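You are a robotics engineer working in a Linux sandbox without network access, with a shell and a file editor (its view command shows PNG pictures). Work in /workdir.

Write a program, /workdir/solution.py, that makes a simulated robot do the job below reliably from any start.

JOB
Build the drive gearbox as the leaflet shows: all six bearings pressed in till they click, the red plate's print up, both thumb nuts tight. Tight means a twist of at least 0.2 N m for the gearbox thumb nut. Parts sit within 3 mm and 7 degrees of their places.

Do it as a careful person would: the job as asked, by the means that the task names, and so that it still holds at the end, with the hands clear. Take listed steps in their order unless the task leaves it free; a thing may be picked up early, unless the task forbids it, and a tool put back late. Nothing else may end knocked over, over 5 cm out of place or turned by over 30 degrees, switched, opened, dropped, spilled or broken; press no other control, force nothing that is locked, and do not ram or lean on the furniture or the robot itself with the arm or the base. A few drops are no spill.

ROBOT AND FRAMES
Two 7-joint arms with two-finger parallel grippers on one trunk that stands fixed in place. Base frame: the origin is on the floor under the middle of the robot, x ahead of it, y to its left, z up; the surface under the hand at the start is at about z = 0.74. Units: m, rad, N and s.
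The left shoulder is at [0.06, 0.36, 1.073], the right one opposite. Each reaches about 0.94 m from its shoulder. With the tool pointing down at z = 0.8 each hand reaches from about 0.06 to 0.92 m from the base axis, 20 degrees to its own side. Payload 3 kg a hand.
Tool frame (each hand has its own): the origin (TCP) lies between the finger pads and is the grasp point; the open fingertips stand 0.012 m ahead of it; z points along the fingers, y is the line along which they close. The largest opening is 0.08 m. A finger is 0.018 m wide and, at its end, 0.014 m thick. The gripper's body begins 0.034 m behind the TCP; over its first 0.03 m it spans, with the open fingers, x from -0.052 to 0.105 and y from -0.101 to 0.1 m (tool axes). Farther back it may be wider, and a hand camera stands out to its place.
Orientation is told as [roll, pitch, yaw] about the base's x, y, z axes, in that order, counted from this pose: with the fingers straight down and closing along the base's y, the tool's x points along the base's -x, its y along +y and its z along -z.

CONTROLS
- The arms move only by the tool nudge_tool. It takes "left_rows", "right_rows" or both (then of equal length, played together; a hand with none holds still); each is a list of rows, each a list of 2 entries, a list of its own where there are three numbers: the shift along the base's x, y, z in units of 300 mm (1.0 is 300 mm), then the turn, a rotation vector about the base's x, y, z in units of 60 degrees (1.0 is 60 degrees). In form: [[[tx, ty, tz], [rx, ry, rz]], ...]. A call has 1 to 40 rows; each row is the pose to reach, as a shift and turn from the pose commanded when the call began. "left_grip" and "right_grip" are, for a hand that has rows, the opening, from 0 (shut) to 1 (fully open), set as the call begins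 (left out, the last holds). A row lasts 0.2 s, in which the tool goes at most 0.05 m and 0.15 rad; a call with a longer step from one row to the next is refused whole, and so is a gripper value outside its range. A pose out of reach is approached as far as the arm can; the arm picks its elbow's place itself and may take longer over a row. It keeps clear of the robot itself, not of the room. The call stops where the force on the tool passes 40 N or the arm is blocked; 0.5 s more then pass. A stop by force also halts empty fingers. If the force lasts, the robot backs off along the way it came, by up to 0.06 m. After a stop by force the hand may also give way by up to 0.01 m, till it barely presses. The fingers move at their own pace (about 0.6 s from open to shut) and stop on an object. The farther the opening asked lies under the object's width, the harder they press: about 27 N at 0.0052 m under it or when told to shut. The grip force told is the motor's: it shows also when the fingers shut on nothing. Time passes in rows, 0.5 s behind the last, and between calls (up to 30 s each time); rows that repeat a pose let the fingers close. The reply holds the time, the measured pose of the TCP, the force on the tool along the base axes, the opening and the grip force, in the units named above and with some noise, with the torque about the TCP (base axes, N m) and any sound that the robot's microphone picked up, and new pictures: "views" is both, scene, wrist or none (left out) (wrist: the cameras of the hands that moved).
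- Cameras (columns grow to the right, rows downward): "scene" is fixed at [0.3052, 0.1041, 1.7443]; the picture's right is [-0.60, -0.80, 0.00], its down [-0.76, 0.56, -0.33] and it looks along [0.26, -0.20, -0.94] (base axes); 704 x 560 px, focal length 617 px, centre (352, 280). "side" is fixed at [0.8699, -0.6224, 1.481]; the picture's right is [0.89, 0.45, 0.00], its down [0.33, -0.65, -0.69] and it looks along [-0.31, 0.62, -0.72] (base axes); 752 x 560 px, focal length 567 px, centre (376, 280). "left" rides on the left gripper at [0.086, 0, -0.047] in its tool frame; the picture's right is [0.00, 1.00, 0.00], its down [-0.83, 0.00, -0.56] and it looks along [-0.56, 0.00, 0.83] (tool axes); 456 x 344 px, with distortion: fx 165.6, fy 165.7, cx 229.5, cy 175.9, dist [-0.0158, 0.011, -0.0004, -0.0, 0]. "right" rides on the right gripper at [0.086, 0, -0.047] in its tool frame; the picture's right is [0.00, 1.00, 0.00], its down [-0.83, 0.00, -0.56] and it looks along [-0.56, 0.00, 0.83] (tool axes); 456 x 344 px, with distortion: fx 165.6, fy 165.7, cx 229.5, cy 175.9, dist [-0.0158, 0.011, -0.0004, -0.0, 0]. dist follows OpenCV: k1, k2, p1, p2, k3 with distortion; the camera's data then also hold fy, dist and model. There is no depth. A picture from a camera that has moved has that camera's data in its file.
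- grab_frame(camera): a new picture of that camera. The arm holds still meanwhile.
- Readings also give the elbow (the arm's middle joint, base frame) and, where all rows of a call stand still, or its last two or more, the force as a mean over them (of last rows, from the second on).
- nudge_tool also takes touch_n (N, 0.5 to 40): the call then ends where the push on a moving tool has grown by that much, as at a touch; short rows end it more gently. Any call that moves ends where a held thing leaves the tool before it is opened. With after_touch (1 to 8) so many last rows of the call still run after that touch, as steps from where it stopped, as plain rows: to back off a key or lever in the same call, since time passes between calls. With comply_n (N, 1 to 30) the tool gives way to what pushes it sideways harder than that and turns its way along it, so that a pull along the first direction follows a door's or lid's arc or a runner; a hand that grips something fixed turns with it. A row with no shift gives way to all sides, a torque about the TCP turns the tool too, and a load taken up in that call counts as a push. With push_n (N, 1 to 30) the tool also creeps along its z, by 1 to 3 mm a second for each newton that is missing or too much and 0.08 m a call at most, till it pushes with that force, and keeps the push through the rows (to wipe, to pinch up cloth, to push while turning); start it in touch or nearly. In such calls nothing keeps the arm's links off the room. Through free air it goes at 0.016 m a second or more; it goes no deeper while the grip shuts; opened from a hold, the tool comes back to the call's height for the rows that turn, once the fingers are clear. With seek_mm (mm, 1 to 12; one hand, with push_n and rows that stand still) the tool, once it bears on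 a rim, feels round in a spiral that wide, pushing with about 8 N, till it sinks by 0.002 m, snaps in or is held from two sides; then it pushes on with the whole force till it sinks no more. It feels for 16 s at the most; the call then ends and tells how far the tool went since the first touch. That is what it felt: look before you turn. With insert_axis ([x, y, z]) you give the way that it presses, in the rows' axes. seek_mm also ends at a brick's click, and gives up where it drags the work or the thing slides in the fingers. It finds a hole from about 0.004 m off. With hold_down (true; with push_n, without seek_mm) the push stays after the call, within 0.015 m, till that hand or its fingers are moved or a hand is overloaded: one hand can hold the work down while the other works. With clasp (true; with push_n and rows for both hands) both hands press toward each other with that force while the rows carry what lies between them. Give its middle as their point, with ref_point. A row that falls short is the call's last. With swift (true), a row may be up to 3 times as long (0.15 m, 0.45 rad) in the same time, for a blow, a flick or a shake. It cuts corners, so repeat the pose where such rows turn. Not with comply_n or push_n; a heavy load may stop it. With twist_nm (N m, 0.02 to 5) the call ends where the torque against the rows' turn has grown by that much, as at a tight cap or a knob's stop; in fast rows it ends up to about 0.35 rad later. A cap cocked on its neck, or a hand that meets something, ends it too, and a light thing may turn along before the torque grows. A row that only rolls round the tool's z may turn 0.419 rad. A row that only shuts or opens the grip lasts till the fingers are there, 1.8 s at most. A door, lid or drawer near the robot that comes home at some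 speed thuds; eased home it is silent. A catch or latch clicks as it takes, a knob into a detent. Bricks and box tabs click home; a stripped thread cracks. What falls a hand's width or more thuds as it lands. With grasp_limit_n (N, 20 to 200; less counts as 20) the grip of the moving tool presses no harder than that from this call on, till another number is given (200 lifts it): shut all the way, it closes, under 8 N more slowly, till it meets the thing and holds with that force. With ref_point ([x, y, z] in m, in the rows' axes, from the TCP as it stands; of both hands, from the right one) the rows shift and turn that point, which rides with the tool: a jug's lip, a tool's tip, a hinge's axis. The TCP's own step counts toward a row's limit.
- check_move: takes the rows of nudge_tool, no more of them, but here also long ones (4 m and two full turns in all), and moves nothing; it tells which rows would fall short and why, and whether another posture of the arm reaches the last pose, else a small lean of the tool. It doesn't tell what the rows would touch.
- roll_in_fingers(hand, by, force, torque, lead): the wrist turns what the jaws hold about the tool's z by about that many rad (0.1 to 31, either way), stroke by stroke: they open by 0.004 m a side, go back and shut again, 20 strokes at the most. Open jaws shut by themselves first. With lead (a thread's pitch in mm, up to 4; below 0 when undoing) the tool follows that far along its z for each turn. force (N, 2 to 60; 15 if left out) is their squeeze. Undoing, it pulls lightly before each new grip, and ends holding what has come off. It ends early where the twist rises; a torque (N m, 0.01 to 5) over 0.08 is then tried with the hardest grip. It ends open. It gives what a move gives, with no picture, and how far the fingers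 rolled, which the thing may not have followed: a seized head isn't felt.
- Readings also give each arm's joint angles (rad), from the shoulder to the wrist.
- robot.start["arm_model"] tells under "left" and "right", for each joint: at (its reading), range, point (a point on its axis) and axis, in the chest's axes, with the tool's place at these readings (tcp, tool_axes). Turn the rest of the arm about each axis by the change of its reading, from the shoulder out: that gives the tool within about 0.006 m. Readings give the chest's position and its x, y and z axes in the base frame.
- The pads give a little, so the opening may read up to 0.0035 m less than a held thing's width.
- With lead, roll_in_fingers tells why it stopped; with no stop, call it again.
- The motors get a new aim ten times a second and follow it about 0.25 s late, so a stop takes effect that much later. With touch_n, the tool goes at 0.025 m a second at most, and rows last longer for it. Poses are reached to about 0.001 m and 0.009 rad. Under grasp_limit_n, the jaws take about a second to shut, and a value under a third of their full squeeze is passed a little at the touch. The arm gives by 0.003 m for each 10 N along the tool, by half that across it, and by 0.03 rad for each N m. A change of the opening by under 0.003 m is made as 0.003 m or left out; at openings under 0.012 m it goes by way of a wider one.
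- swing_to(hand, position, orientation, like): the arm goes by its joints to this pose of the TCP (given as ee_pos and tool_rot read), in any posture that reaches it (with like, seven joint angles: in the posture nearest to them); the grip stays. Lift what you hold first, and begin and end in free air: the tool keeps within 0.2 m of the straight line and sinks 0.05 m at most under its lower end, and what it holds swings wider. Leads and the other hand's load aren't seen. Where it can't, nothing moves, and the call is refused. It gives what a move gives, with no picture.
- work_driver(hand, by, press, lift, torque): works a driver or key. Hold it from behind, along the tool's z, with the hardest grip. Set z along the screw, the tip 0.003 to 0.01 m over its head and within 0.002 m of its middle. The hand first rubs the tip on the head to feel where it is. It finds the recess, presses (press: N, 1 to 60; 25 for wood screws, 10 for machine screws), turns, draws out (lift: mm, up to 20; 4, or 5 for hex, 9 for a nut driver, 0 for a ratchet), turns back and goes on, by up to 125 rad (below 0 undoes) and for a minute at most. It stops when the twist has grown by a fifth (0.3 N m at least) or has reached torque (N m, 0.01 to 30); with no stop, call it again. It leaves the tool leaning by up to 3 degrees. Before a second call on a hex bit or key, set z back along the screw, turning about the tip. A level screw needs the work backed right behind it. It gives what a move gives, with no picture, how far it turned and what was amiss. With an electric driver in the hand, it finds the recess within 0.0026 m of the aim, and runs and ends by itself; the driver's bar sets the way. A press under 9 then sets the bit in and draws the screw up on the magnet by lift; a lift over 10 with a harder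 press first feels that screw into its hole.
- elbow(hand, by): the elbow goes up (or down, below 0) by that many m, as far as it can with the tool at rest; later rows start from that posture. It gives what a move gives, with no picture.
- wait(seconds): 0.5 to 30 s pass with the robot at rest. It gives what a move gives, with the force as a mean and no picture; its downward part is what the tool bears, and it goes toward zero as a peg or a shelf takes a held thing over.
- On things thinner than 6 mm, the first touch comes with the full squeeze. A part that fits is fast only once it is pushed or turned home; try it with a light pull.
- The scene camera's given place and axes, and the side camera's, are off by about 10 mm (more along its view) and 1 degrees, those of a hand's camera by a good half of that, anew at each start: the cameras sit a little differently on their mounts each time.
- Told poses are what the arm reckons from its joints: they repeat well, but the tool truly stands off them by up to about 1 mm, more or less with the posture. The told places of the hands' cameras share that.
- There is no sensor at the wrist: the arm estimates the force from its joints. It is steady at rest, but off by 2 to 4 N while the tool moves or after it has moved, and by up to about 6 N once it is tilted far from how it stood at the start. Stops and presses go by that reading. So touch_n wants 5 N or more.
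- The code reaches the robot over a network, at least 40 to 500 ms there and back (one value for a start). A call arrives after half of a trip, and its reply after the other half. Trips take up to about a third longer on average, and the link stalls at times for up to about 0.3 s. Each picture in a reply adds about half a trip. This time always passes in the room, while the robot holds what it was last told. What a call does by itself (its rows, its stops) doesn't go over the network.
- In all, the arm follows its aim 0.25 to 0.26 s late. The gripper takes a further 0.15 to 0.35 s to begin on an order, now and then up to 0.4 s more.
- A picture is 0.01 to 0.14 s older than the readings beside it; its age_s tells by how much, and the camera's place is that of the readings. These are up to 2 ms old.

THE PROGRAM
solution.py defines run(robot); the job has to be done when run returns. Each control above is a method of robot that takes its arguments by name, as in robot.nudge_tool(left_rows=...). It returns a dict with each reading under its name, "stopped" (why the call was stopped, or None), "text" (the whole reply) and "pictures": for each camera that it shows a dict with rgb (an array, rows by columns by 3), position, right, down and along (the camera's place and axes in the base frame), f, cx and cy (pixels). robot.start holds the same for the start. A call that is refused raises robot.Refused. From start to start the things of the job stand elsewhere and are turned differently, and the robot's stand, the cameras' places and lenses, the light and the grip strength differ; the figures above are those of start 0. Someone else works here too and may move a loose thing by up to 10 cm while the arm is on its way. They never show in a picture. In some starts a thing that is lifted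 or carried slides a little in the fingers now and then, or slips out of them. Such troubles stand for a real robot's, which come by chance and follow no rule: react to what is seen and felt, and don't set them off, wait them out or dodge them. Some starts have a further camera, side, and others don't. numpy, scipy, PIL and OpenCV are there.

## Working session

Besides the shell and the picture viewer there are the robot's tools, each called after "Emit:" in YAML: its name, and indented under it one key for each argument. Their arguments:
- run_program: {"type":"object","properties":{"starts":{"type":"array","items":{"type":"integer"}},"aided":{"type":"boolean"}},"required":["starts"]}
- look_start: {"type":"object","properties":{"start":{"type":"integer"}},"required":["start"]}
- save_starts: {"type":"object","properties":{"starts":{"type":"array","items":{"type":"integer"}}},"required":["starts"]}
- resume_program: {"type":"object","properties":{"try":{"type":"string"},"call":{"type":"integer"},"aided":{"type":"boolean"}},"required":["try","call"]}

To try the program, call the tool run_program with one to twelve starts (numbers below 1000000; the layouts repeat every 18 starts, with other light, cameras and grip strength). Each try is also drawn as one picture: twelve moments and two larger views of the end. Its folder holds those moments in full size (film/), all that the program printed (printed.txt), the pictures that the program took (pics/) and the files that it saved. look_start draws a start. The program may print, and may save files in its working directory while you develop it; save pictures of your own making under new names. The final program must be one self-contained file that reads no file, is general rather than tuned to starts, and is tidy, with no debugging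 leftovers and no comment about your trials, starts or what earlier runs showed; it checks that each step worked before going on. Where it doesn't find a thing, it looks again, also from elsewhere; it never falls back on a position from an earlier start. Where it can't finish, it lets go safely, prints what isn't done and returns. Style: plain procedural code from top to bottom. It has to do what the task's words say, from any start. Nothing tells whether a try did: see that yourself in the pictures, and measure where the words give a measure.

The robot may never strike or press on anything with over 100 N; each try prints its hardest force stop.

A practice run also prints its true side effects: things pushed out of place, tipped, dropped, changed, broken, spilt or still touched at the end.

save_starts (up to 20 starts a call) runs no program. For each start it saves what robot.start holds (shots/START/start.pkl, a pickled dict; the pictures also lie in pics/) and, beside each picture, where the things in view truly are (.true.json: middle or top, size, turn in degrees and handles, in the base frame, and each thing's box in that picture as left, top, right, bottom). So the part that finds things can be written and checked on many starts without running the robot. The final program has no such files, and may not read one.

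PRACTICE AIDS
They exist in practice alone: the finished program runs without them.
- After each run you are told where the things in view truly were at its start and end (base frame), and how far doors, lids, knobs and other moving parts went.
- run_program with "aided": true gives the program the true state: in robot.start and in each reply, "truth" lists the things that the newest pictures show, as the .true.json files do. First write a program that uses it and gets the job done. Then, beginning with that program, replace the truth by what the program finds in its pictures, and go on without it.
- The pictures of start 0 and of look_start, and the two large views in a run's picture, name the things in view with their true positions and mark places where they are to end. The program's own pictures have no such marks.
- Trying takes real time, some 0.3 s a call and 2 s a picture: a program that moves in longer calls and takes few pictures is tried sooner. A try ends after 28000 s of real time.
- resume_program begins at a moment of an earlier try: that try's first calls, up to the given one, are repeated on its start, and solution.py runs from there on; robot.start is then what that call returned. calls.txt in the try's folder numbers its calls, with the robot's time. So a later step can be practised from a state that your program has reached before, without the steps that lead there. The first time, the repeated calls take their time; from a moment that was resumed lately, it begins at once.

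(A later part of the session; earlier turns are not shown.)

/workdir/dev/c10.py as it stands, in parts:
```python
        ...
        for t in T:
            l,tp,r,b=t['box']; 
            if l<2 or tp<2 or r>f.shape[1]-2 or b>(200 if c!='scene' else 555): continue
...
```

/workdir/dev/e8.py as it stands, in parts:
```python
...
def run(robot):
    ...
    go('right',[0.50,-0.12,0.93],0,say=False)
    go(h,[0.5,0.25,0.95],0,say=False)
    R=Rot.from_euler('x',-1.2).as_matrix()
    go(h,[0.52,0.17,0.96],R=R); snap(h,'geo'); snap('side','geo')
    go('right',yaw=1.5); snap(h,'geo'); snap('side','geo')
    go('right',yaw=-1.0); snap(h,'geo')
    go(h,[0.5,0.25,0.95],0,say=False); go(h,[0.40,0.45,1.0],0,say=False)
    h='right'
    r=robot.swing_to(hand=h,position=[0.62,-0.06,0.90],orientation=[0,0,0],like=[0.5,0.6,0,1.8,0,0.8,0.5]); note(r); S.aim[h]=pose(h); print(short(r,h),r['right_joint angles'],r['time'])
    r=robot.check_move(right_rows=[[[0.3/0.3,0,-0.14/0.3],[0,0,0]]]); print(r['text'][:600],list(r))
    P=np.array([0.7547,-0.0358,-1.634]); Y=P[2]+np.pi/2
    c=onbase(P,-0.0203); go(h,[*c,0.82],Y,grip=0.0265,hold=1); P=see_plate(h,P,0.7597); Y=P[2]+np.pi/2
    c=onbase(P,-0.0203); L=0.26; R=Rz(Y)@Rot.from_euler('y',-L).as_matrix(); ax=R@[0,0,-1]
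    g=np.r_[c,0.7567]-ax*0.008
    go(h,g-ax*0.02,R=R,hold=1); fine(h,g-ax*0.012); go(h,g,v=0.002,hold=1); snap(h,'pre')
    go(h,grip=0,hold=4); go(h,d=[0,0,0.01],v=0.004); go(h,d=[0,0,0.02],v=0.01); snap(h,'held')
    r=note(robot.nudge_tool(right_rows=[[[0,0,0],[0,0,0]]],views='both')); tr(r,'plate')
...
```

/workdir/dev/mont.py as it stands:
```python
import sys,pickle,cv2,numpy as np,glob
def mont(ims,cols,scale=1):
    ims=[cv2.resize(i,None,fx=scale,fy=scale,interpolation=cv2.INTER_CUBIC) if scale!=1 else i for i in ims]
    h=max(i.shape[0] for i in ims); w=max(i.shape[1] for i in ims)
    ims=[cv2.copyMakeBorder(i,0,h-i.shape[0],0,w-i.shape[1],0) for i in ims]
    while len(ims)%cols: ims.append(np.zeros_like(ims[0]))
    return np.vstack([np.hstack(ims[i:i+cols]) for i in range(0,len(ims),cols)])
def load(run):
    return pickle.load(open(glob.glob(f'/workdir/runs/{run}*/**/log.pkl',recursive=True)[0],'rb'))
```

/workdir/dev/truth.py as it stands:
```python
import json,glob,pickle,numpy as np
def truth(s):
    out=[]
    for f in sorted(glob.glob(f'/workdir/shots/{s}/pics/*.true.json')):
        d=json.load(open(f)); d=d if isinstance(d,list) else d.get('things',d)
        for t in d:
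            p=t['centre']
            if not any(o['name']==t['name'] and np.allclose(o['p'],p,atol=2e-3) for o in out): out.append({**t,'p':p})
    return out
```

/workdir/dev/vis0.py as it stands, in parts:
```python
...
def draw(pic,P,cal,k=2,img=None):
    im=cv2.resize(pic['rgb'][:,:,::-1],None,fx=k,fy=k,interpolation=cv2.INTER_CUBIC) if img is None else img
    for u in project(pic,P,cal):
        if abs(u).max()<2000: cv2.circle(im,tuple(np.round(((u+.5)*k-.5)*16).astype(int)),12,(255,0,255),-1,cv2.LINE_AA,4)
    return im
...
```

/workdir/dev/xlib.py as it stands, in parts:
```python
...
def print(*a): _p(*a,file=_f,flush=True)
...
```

```bash
cd /workdir; sed -i "s/            l,tp,r,b=t\['box'\]; /            if 'box' not in t: continue\n            l,tp,r,b=t['box']/" dev/c10.py; python3 dev/c10.py 2>&1 | grep -v Warn
```

```text
scene  [ 4.46  4.71  4.87 -0.72 -0.6  -0.47  0.06  0.1   0.12]
left  [ 4.57  4.81  5.01 -0.85 -0.61 -0.49  0.08  0.1   0.13]
right  [ 4.5   4.81  5.07 -0.79 -0.62 -0.5   0.07  0.11  0.14]
('blue standoff', False) 93 [-1.13 -0.94 -0.76 -0.63 -0.39] [0.55 0.75 0.95 1.08 1.17] [-0.18 -0.17 -0.15 -0.13 -0.12]
('blue standoff', True) 71 [-0.91 -0.72 -0.5  -0.27 -0.2 ] [0.9  0.98 1.12 1.22 1.27] [-0.18 -0.18 -0.17 -0.16 -0.15]
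('front plate', False) 13 [-0.89 -0.89 -0.85 -0.74 -0.68] [-0.48 -0.47 -0.45 -0.44 -0.42] [-0.42 -0.4  -0.36 -0.35 -0.3 ]
('front plate', True) 36 [-0.69 -0.64 -0.51 -0.35 -0.25] [-0.45 -0.4  -0.29 -0.02  0.  ] [-0.41 -0.4  -0.28 -0.08 -0.06]
('gearbox base', False) 47 [-0.9  -0.77 -0.68 -0.56 -0.29] [0.05 0.26 0.48 0.5  0.51] [-0.09 -0.09 -0.08 -0.06 -0.02]
('gearbox base', True) 36 [-0.58 -0.52 -0.43 -0.36 -0.25] [0.2  0.26 0.45 0.49 0.5 ] [-0.08 -0.07 -0.07 -0.05 -0.05]
('gearbox bearing', False) 138 [-0.46 -0.38 -0.28 -0.05  0.19] [0.27 0.3  0.35 0.43 0.48] [-0.08 -0.07 -0.06 -0.05 -0.05]
('gearbox bearing', True) 108 [-0.34 -0.21  0.04  0.31  0.46] [0.37 0.39 0.43 0.47 0.52] [-0.09 -0.08 -0.07 -0.06 -0.06]
('large black gear', False) 35 [-1.33 -1.24 -1.13 -0.93 -0.7 ] [0.3  0.33 0.35 0.39 0.41] [-0.07 -0.07 -0.06 -0.05 -0.05]
('large black gear', True) 35 [-1.18 -1.1  -0.76 -0.52 -0.41] [0.3  0.34 0.38 0.41 0.42] [-0.07 -0.07 -0.06 -0.05 -0.04]
('large bronze gear', False) 37 [-0.68 -0.59 -0.41 -0.28 -0.2 ] [-0.67 -0.65 -0.61 -0.59 -0.57] [0.15 0.17 0.18 0.19 0.19]
('large bronze gear', True) 36 [-0.4  -0.28 -0.07  0.17  0.28] [-0.65 -0.62 -0.59 -0.56 -0.46] [0.18 0.18 0.19 0.2  0.21]
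('long gear shaft', False) 29 [-0.53 -0.5  -0.45 -0.27 -0.18] [-0.04 -0.03 -0.01  0.07  0.12] [-0.05 -0.03 -0.02 -0.01 -0.  ]
('long gear shaft', True) 35 [-0.56 -0.48 -0.41 -0.19  0.15] [-0.05 -0.04  0.04  0.22  0.39] [-0.06 -0.06 -0.04 -0.02 -0.01]
('short gear shaft', False) 82 [-0.62 -0.52 -0.4  -0.24 -0.16] [-0.04 -0.03  0.01  0.17  0.28] [-0.05 -0.03 -0.01  0.    0.01]
('short gear shaft', True) 70 [-0.47 -0.33 -0.16  0.03  0.19] [0.01 0.1  0.23 0.35 0.38] [-0.06 -0.06 -0.04 -0.02 -0.  ]
('small black gear', False) 41 [-1.66 -1.6  -1.33 -0.91 -0.66] [-0.08 -0.05  0.04  0.23  0.38] [-0.07 -0.05 -0.02 -0.01  0.01]
('small black gear', True) 36 [-1.34 -1.19 -0.88 -0.74 -0.51] [0.16 0.21 0.26 0.32 0.34] [-0.06 -0.06 -0.05 -0.04 -0.04]
('small bronze gear', False) 48 [-0.93 -0.78 -0.51 -0.19 -0.01] [-0.67 -0.62 -0.53 -0.46 -0.42] [0.12 0.13 0.14 0.16 0.17]
('small bronze gear', True) 35 [-0.45 -0.32 -0.07  0.15  0.27] [-0.59 -0.54 -0.49 -0.44 -0.43] [0.11 0.13 0.15 0.16 0.17]
('white spacer', False) 86 [-0.41 -0.18 -0.05  0.06  0.12] [0.31 0.34 0.36 0.38 0.39] [-0.07 -0.06 -0.06 -0.05 -0.05]
('white spacer', True) 70 [-0.18 -0.04  0.08  0.23  0.29] [0.32 0.34 0.37 0.4  0.41] [-0.07 -0.06 -0.06 -0.05 -0.04]
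```

```bash
cd /workdir; python3 -c "
import sys; sys.path.insert(0,'dev')
from truth import *
d={}
for s in range(18):
  for t in truth(s): d.setdefault(t['name'],set()).add((tuple(t['size']),tuple(t['foot_top_z'])))
for k in d: print(k,d[k])
from mont import *; from vis0 import *
L=load('010'); cal=np.load('dev/cal3l.npy')
ims=[]
def box(x,y,z):
    P=[]
    for a in np.linspace(0,1,12):
        for i in (0,1):
            for j in (0,1):
                P+=[(x[0]+a*(x[1]-x[0]),y[i],z[j]),(x[i],y[0]+a*(y[1]-y[0]),z[j]),(x[i],y[j],z[0]+a*(z[1]-z[0]))]
    return np.array(P)/1000
for l in L:
  if l['tag']=='geo' and l['cam']=='left':
    r=l['read']; R=Rot.from_euler('xyz',r['right_tool_rot']).as_matrix()@np.diag([-1,1,-1]); p=np.array(r['right_ee_pos'])
    P=np.vstack([box((-9,9),(40,54),(-8,12)),box((-9,9),(-54,-40),(-8,12)),box((-22,22),(-101,101),(-100,-34)),box((-52,-32),(-20,20),(-62,-34)),box((70,105),(-22,22),(-72,-38))])@R.T+p
    ims.append(draw(l['pic'],P,cal,5)[:700,300:1000])
cv2.imwrite('v/a.png',mont(ims,3,0.8))
"
```

```text
gearbox base {((0.194, 0.072, 0.063), (0.74, 0.803))}
front plate {((0.188, 0.058, 0.006), (0.754, 0.76))}
short gear shaft {((0.015, 0.013, 0.048), (0.74, 0.788))}
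long gear shaft {((0.015, 0.013, 0.066), (0.747, 0.813))}
small black gear {((0.025, 0.025, 0.012), (0.74, 0.752))}
large black gear {((0.055, 0.055, 0.012), (0.74, 0.752))}
small bronze gear {((0.03, 0.03, 0.012), (0.74, 0.752))}
large bronze gear {((0.05, 0.05, 0.012), (0.74, 0.752))}
white spacer {((0.021, 0.021, 0.014), (0.74, 0.753))}
blue standoff {((0.016, 0.016, 0.029), (0.74, 0.769))}
gearbox bearing {((0.032, 0.032, 0.009), (0.74, 0.749))}
```

View /workdir/v/a.png

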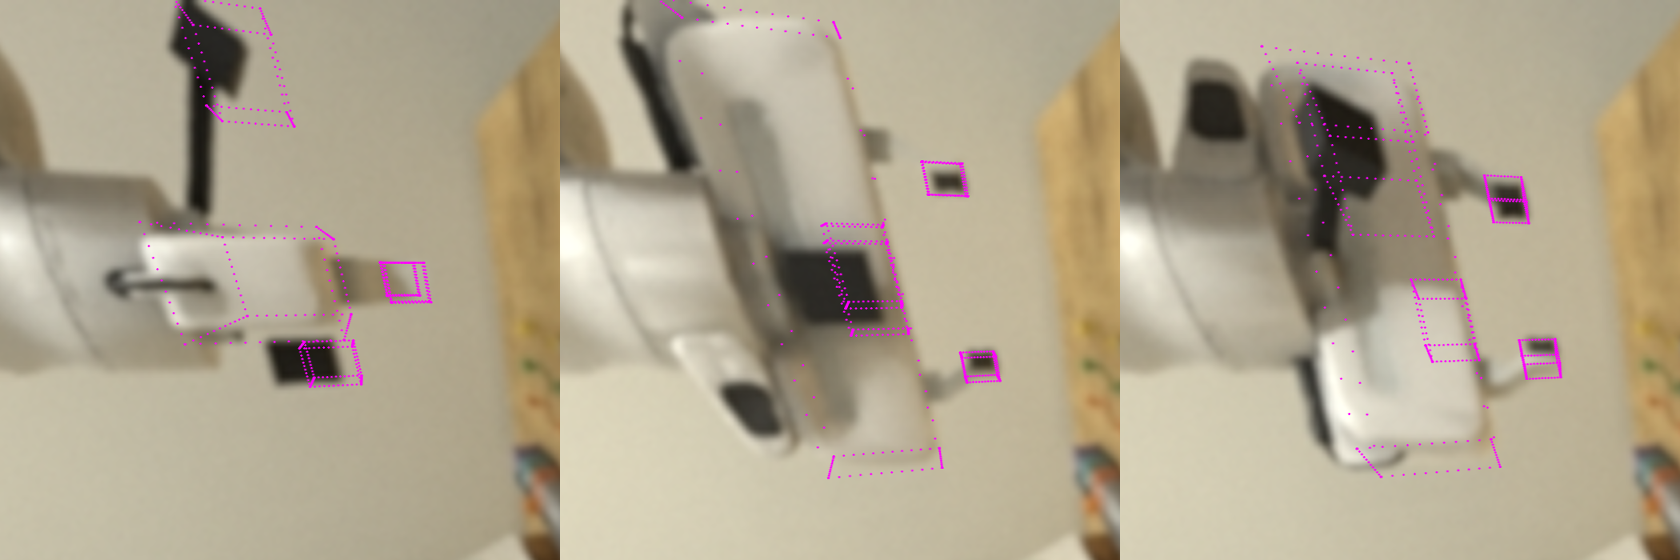

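```bash
mkdir -p /workdir/src; cd /workdir
cat > src/a_head.py <<'E'
"""Builds the drive gearbox of the leaflet with two arms, the scene camera and the hand cameras."""
from types import SimpleNamespace

import cv2
import numpy as np
from scipy.optimize import least_squares
from scipy.spatial.transform import Rotation

MM = 0.001
TABLE = 0.74


# ---------------------------------------------------------------- the kit
# A shape is an array of upright rounded boxes, one a row: x, y, half length and half width of
# the straight sides, corner radius, bottom, top. A row without height is a line on a face.

def disc(radius, bottom, top=None, x=0.0, y=0.0):
    return [x, y, 0, 0, radius, bottom, bottom if top is None else top]


def shape(*rows):
    return np.array(rows, float).reshape(-1, 7) * MM


def ring_part(colour, radius, height, bore, width, hold=16.5):
    return SimpleNamespace(colour=colour, radius=radius * MM, height=height * MM, bore=bore * MM,
                           width=width * MM, hold=hold * MM,
                           shape=shape(disc(radius, 0, height), disc(bore, height)))


def shaft_part(height):
    return SimpleNamespace(colour='grey', radius=7.3 * MM, height=height * MM, bore=0.0,
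                           width=12.7 * MM, hold=34 * MM,
                           shape=shape(disc(4.75, 0, 10.5), disc(6.8, 10.5, 36), disc(4.75, 36, height)))


# width: between the fingers; hold: height of the TCP over the part's foot when it is gripped
KIT = {
    'bearing': ring_part('grey', 15.7, 9, 4.85, 30.3, hold=17),
    'short shaft': shaft_part(48),
    'long shaft': shaft_part(66),
    'small black gear': ring_part('dark', 12.5, 12, 6.85, 23.3),
    'large black gear': ring_part('dark', 27.5, 12, 6.85, 54.3),
    'small bronze gear': ring_part('bronze', 15, 12, 6.85, 28.6),
    'large bronze gear': ring_part('bronze', 25, 12, 6.85, 49.2),
    'spacer': ring_part('light', 10.5, 13.5, 6.85, 19.6),
    'standoff': ring_part('blue', 7.8, 29, 3.15, 15.0, hold=28),
    'nut': ring_part('green', 12.6, 13, 3.15, 24.4, hold=17.5),
}
KIT['bearing'].shape = shape(disc(14.25, 0, 7), disc(15.7, 7, 9), disc(11.7, 9), disc(9.2, 9), disc(4.85, 9))

# The frames of the base and of the plate lie in the middle hole, with x toward OUT.
SPOTS = {'IN': (-40.5, 0), 'MID': (0, 0), 'OUT': (40.5, 0), 'IN stud': (-75.8, -14), 'OUT stud': (82.2, 14)}
HOLES, STUDS = ('IN', 'MID', 'OUT'), ('IN stud', 'OUT stud')
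KIT['base'] = SimpleNamespace(
    colour='dark', height=14.3 * MM, print=shape([-40.5, -27, 4, 2.5, 0, 0, 0], [40.5, -27, 7, 2.5, 0, 0, 0]),
    shape=shape([3.2, 0, 91, 30, 6, 5.3, 14.3], *[disc(14.35, 14.3, None, *SPOTS[s]) for s in HOLES],
                *[disc(2.5, 14.3, 63, *SPOTS[s]) for s in STUDS]))
KIT['plate'] = SimpleNamespace(
    colour='red', height=6 * MM, width=16.8 * MM, hold=13.9 * MM, print=shape([0, -21, 30, 2.5, 0, 0, 0]),
    shape=shape([3.2, 0, 88, 23, 6, 0, 6], *[disc(14.3, 6, None, *SPOTS[s]) for s in HOLES],
                *[disc(3, 6, None, *SPOTS[s]) for s in STUDS]))


# ---------------------------------------------------------------- geometry
# A pose is x, y, z of the foot, and yaw.

def about_z(angle):
    return Rotation.from_euler('z', angle).as_matrix()


def wrapped(angle):
    return (angle + np.pi) % (2 * np.pi) - np.pi


def placed(points, pose):
    return np.asarray(points) @ about_z(pose[3]).T + pose[:3]


def outside(row, x, y):
    """How far x, y lie outside the footprint of one row of a shape."""
    return np.hypot(np.maximum(abs(x - row[0]) - row[2], 0), np.maximum(abs(y - row[1]) - row[3], 0)) - row[4]


def rim(row):
    """Points round the footprint of one row of a shape, and their outward normals."""
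    x, y, half_x, half_y, radius = row[:5]
    count = 4 * int(np.clip(radius / MM, 3, 12))
    angle = (np.arange(count) + 0.5) * 2 * np.pi / count
    normals = np.c_[np.cos(angle), np.sin(angle)]
    points = np.sign(normals) * [half_x, half_y] + radius * normals
    for normal in np.array([[1, 0], [-1, 0], [0, 1], [0, -1]]):
        along = abs(normal[::-1]) * [half_x, half_y]
        side = np.linspace(-along, along, int(along.sum() / MM)) + normal * [half_x + radius, half_y + radius]
        points, normals = np.vstack([points, side]), np.vstack([normals, np.tile(normal, (len(side), 1))])
    return points + [x, y], normals


def hidden(points, eye, solids):
    """Which points the solids hide from the eye."""
    result = np.zeros(len(points), bool)
    for row in solids[solids[:, 6] > solids[:, 5]]:
        low = np.maximum(points[:, 2] + 0.5 * MM, row[5])
        heights = np.linspace(low, row[6], 4 + int((row[6] - row[5]) / (2 * MM)))
        share = (heights - points[:, 2]) / (eye[2] - points[:, 2])
        x, y = (points[:, k] + share * (eye[k] - points[:, k]) for k in (0, 1))
        result |= (low < row[6]) & (outside(row, x, y) < -0.5 * MM).any(axis=0)
    return result


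def contours(solids, eye):
    """Points on the edges of the solids that face the eye, and the edges' directions."""
    points, tangents = [], []
    for row in solids:
        xy, normals = rim(row)
        along = np.c_[-normals[:, 1], normals[:, 0], np.zeros(len(xy))]
        points.append(np.c_[xy, np.full(len(xy), row[6])])
        tangents.append(along)
        if row[6] == row[5]:
            continue
        facing = np.sum((eye[:2] - xy) * normals, axis=1) > 0
        points.append(np.c_[xy, np.full(len(xy), row[5])][facing][::2])
        tangents.append(along[facing][::2])
        toward = eye[:2] - row[:2]
        if row[2] == 0 and np.hypot(*toward) > 2 * row[4]:
            heights = np.arange(row[5] + MM, row[6], 1.5 * MM)
            for side in (-1, 1):
                angle = np.arctan2(toward[1], toward[0]) + side * np.arccos(row[4] / np.hypot(*toward))
                foot = row[:2] + row[4] * np.array([np.cos(angle), np.sin(angle)])
                points.append(np.c_[np.tile(foot, (len(heights), 1)), heights])
                tangents.append(np.tile([0, 0, 1.0], (len(heights), 1)))
    return np.vstack(points), np.vstack(tangents)

E
cat > src/b_vision.py <<'E'

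# ---------------------------------------------------------------- seeing

def as_view(picture, error=np.zeros(6)):
    """A picture with its camera's pose, corrected by a shift and a turn in the camera's axes."""
    u, _, vt = np.linalg.svd(np.array([picture['right'], picture['down'], picture['along']], float).T)
    axes = u @ vt
    return SimpleNamespace(picture=picture, eye=np.array(picture['position']) + axes @ error[:3],
                           axes=axes @ Rotation.from_rotvec(error[3:]).as_matrix(), tones=None, edges=None)


def project(view, points):
    picture = view.picture
    local = (np.asarray(points) - view.eye) @ view.axes
    depth = np.maximum(local[..., 2], MM)
    x, y = local[..., 0] / depth, local[..., 1] / depth
    k1, k2, p1, p2, k3 = picture.get('dist', (0, 0, 0, 0, 0))
    r2 = np.minimum(x * x + y * y, 4)
    radial = 1 + r2 * (k1 + r2 * (k2 + r2 * k3))
    x, y = (x * radial + 2 * p1 * x * y + p2 * (r2 + 2 * x * x),
            y * radial + 2 * p2 * x * y + p1 * (r2 + 2 * y * y))
    return np.stack([picture['f'] * x + picture['cx'], picture.get('fy', picture['f']) * y + picture['cy']], -1)


def in_picture(view, pixels, margin=2):
    rows, columns = view.picture['rgb'].shape[:2]
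    return np.all((pixels >= margin) & (pixels <= [columns - 1 - margin, rows - 1 - margin]), axis=-1)


def sample(image, pixels, method=cv2.INTER_LINEAR):
    return cv2.remap(image, pixels.astype(np.float32), None, method, borderMode=cv2.BORDER_REPLICATE)


def ramp(value, start, end):
    return np.clip((value - start) / (end - start), 0, 1)


def tones(view):
    """Log brightness, blueness and greenness of each pixel, less those of the table's wood."""
    if view.tones is None:
        log = np.log(cv2.GaussianBlur(view.picture['rgb'].astype(np.float32), (0, 0), 0.7) + 8)
        red, green, blue = log[..., 0], log[..., 1], log[..., 2]
        image = np.dstack([log.mean(axis=2), blue - red, green - (red + blue) / 2])
        some = image[::3, ::3].reshape(-1, 3)
        wood = np.array([0, -0.62, 0.1])
        for spread in (0.3, 0.15, 0.1):
            near = np.hypot(some[:, 1] - wood[1], 3 * (some[:, 2] - wood[2])) < spread
            wood = np.median(some[near], axis=0) if near.any() else wood
        view.tones = (image - wood).astype(np.float32)
    return view.tones


def top_view(view, middle, half, z, step):
    """The level plane at height z round `middle`, as maps of each colour; rows run along x."""
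    x, y = (middle[k] + step * np.arange(-round(half[k] / step), round(half[k] / step) + 1) for k in (0, 1))
    pixels = project(view, np.stack(np.broadcast_arrays(x[:, None], y[None, :], z), -1))
    seen = in_picture(view, pixels)
    bright, blue, green = np.moveaxis(sample(tones(view), pixels), 2, 0)
    wood = seen & (abs(blue) < 0.1) & (abs(green) < 0.05)
    bright = bright - (np.median(bright[wood]) if wood.mean() > 0.1 else 0)
    maps = {'green': ramp(green, 0.15, 0.3) * ramp(blue, 0, 0.2),
            'red': ramp(green, -0.16, -0.28) * ramp(blue, -0.05, -0.2),
            'bronze': ramp(blue, -0.18, -0.38) * ramp(green, 0.02, 0.08)}
    maps['blue'] = ramp(blue, 0.58, 0.8) * (1 - maps['green'])
    coloured = np.max(list(maps.values()), axis=0)
    maps['grey'] = ramp(blue, 0.08, 0.3) * (1 - coloured)
    maps['dark'] = np.maximum(maps['grey'] * ramp(bright, -0.1, -0.35), ramp(bright, -0.7, -1.0) * (1 - coloured))
    maps['light'] = maps['grey'] * ramp(bright, -0.6, -0.3)
    maps['thing'] = np.max([coloured, maps['grey'], maps['dark']], axis=0)
    maps = {name: (image * seen).astype(np.float32) for name, image in maps.items()}
    return dict(maps, bright=bright.astype(np.float32), seen=seen, x=x, y=y)


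def mean_over(image, mask):
    return cv2.filter2D(image, -1, (mask / mask.sum()).astype(np.float32), borderType=cv2.BORDER_REPLICATE)


def match_part(view, kind, middle, half, foot, step=MM):
    """How well an upright part of this kind fits at each place within `half` of `middle`."""
    part = KIT[kind]
    top = foot + part.height
    circles = []
    for row in part.shape[part.shape[:, 6] > part.shape[:, 5]]:
        for z in np.linspace(row[5], row[6], 8):
            scale = (view.eye[2] - top) / (view.eye[2] - foot - z)
            circles.append([*((np.array(middle[:2]) - view.eye[:2]) * (scale - 1)), row[4] * scale])
    circles = np.array(circles)
    margin = int((np.abs(circles[:, :2]).max() + part.radius + 6 * MM) / step) + 1
    x, y = np.mgrid[-margin:margin + 1, -margin:margin + 1] * step
    radius = np.hypot(x, y)
    off_body = np.min([np.hypot(x - c[0], y - c[1]) - c[2] for c in circles], axis=0)
    maps = top_view(view, middle, [half + margin * step] * 2, top, step)
    if 'shaft' in kind:
        shoulder = circles[15]
        off_shoulder = np.hypot(x - shoulder[0], y - shoulder[1]) - shoulder[2]
        off_journal = np.min([np.hypot(x - c[0], y - c[1]) - c[2] for c in circles[16:]], axis=0)
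        around = (off_body > 1.5 * MM) & (np.minimum(off_shoulder, off_journal) < 5 * MM)
        score = (0.6 * mean_over(maps['grey'], radius < 4 * MM)
                 + 0.4 * mean_over(maps['grey'], (off_shoulder < 0) & (off_journal > 0))
                 - mean_over(maps['thing'], around))
    else:
        face = (radius > part.bore + 0.5 * MM) & (radius < part.radius - MM)
        score = (mean_over(maps[part.colour], face)
                 - mean_over(maps['thing'], (off_body > 2 * MM) & (off_body < 5 * MM)))
        score -= 0.3 * (1 - mean_over(maps[part.colour], face & (radius > part.radius - 3 * MM)))
        if part.colour in ('grey', 'dark'):
            rings = (abs(radius - 7 * MM) < MM) | (abs(radius - 13.7 * MM) < MM)
            seal = mean_over(maps['bright'], rings) - mean_over(maps['bright'], abs(radius - 10.4 * MM) < MM)
            score *= ramp(seal, -0.05, 0.15) if kind == 'bearing' else 1
    inner = slice(margin, -margin)
    return score[inner, inner], maps['x'][inner], maps['y'][inner]


def edges(view):
    """Edge strength across each of eight directions, as eight pictures one under the other."""
    if view.edges is None:
        rgb = cv2.GaussianBlur(view.picture['rgb'].astype(np.float32), (0, 0), 0.6) + 8
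        colour = cv2.GaussianBlur(rgb, (0, 0), 1.5)
        colour /= np.linalg.norm(colour, axis=2, keepdims=True)
        level = cv2.GaussianBlur(np.linalg.norm(rgb, axis=2), (0, 0), 6)[..., None]
        slopes = []
        for dx, dy in ((1, 0), (0, 1)):
            slope = cv2.Sobel(rgb, -1, dx, dy, scale=1 / 8) / level
            slopes.append(3 * slope - 2 * colour * np.sum(slope * colour, axis=2, keepdims=True))
        xx, xy, yy = (np.sum(slopes[i] * slopes[j], axis=2) for i, j in ((0, 0), (0, 1), (1, 1)))
        layers = []
        for angle in np.arange(8) * np.pi / 8:
            c, s = float(np.cos(angle)), float(np.sin(angle))
            strength = np.sqrt(np.maximum(c * c * xx + 2 * c * s * xy + s * s * yy, 0))
            layers.append(strength / (strength + 0.12))
        view.edges = np.vstack(layers)
    return view.edges


def align(view, solids, pose, spread, others=shape(), wanted=None):
    """Moves the pose by up to `spread` till the edges of the solids lie on those of the picture.

    `others` are solids in the same frame that only hide; `wanted` picks among pixels. Returns
    the pose and how much stronger the edges are on the contours than just beside them.
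    """
    pose, spread = np.array(pose, float), np.array(spread, float)
    rows = view.picture['rgb'].shape[0]
    free = np.flatnonzero(spread)
    for coarse in (True, False):
        eye = (view.eye - pose[:3]) @ about_z(pose[3])
        points, tangents = contours(solids, eye)
        pixels = project(view, placed(points, pose))
        keep = in_picture(view, pixels, 6) & ~hidden(points, eye, np.vstack([solids, others]))
        keep &= wanted(pixels) if wanted else True
        if keep.sum() < 12:
            return pose, 0.0
        points, tangents, pixels = points[keep], tangents[keep], pixels[keep]
        along = project(view, placed(points + 1e-4 * tangents, pose)) - pixels
        across = np.arctan2(along[:, 0], -along[:, 1])
        layer = np.c_[np.zeros(len(points)), np.round(across * 8 / np.pi) % 8 * rows]
        rates = np.array([(project(view, placed(points, pose + 1e-5 * np.eye(4)[k])) - pixels) / 1e-5 for k in free])
        pixel_step = 1 / np.percentile(np.linalg.norm(rates, axis=2), 90, axis=1)
        move = np.zeros(len(free))
        for step, counts in ([(1.0, np.minimum(np.ceil(spread[free] / pixel_step), 14))] if coarse else
                             [(size, [2] * len(free)) for size in (0.6, 0.25, 0.1)]):
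            ranges = [np.arange(-n, n + 1) * step * size for n, size in zip(counts, pixel_step)]
            tries = move + np.stack(np.meshgrid(*ranges), -1).reshape(-1, len(free))
            where = np.clip(pixels + np.tensordot(tries, rates, 1), 0, [1e4, rows - 1]) + layer
            move = tries[sample(edges(view), where, cv2.INTER_LINEAR if coarse else cv2.INTER_CUBIC).mean(axis=1).argmax()]
        pose[free] += move
    offsets = np.array([0, -3, 3])[:, None, None] * np.c_[np.cos(across), np.sin(across)]
    on, *beside = sample(edges(view), pixels + np.tensordot(move, rates, 1) + offsets + layer).mean(axis=1)
    return pose, float(on - np.mean(beside))


def find_part(view, kind, guess, within, wanted=None):
    """The pose of an upright part of this kind near the guess, and its score."""
    score, x, y = match_part(view, kind, guess, within, guess[2])
    i, j = np.unravel_index(score.argmax(), score.shape)
    pose, _ = align(view, KIT[kind].shape, [x[i], y[j], guess[2], 0], [1.5 * MM, 1.5 * MM, 0, 0], wanted=wanted)
    return pose, float(score[i, j])

E
cat > dev/t1.py <<'E'
import sys,time; sys.path.insert(0,'/workdir/dev')
from mont import *
exec(open('src/a_head.py').read()+open('src/b_vision.py').read())
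np.set_printoptions(precision=2,suppress=True,linewidth=160)
SIG=np.r_[0.006,0.006,0.012,0.012,0.012,0.012]
def calib(pics,b,zs=0.002,say=False):
    x=np.r_[np.zeros(6),b,0.749]; obs=[]
    for rnd in range(2):
      for i,p in enumerate(pics):
        v=as_view(p,x[:6]); q,s=find_part(v,'bearing',x[6:]-[0,0,0.009],0.025 if not obs else 0.012)
        o=(p,project(v,q[:3]+[0,0,0.009]))
        if rnd: obs[i]=o
        else: obs.append(o)
        res=lambda x:np.r_[np.concatenate([project(as_view(p,x[:6]),x[6:])-u for p,u in obs])/0.15,x[:6]/SIG,(x[8]-0.749)/zs]
        if not rnd or i==len(pics)-1: x=least_squares(res,x,x_scale=0.01).x
        if say: print(rnd,i,round(s,2),q[:2]*1000)
    return x,res(x)[:-7]*0.15
if __name__=='__main__':
  out={}
  for s in (9,19,22,30):
    L=load('013_start%d'%s)
    for h in ('left','right'):
        C=[l for l in L if l['cam']==h and l['tag']=='cal']; t=time.time()
        x,r=calib([l['pic'] for l in C],C[0]['at']); out[s,h]=x
        print(s,h,x[:6]*1000,(x[6:]-np.r_[C[0]['at'],0.749])*1000,'res',np.abs(r).max().round(2),r.std().round(2),round(time.time()-t,1))
  pickle.dump(out,open('dev/cal013.pkl','wb'))
E
python3 dev/t1.py
```

```text
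9 left [-0.26  2.41 -8.38 -4.13  3.97  4.74] [-0.3  -0.78 -0.1 ] res 0.24 0.12 1.0
9 right [-4.8   0.04 13.91  5.52  3.63  5.44] [ 1.53 -0.4  -0.98] res 0.39 0.14 1.0
19 left [-1.1   0.91  3.79 -3.01  1.01 -0.18] [-1.2  -0.99 -0.44] res 0.24 0.11 1.1
19 right [ 1.39  4.65 -1.68  9.83 -1.   -2.67] [ 0.98 -1.82 -0.93] res 0.28 0.13 1.5
22 left [ 5.41  0.67  0.55 -4.69 -5.84 -1.74] [ 0.5   1.17 -1.08] res 0.18 0.09 1.4
22 right [-7.09  2.09  4.94 -9.46  5.72 -1.01] [-1.43 -0.09 -1.19] res 0.24 0.11 1.4
30 left [-0.05 -1.21 11.21 11.82 -2.03 -5.82] [1.72 0.48 1.46] res 0.27 0.13 1.2
30 right [ 0.98  1.5  -4.42  0.37  4.68 -7.17] [ 0.3   0.78 -0.93] res 0.36 0.14 1.1
```

```bash
cd /workdir; ls src dev runs shots
```

```text
dev:
c1.py
c10.py
c2.py
c3.py
c4.py
c5.py
c6.py
c7.py
c8.py
c9.py
cal013.pkl
cal3l.npy
cal3r.npy
e1.py
e10.py
e11.py
e2.py
e3.py
e4.py
e5.py
e6.py
e7.py
e8.py
e9.py
mont.py
t1.py
truth.py
vis0.py
xlib.py

runs:
002_start3
003_start3
004_start3
005_start3
006_start3
007_start3
008_start3
009_start3
010_start3
011_start3
012_start3
013_start19
013_start22
013_start30
013_start9

shots:
0
1
10
100
101
102
103
104
105
106
107
108
109
11
110
111
112
113
114
115
116
117
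12
13
14
15
16
17
2
3
4
5
6
7
8
9

src:
a_head.py
b_vision.py
```

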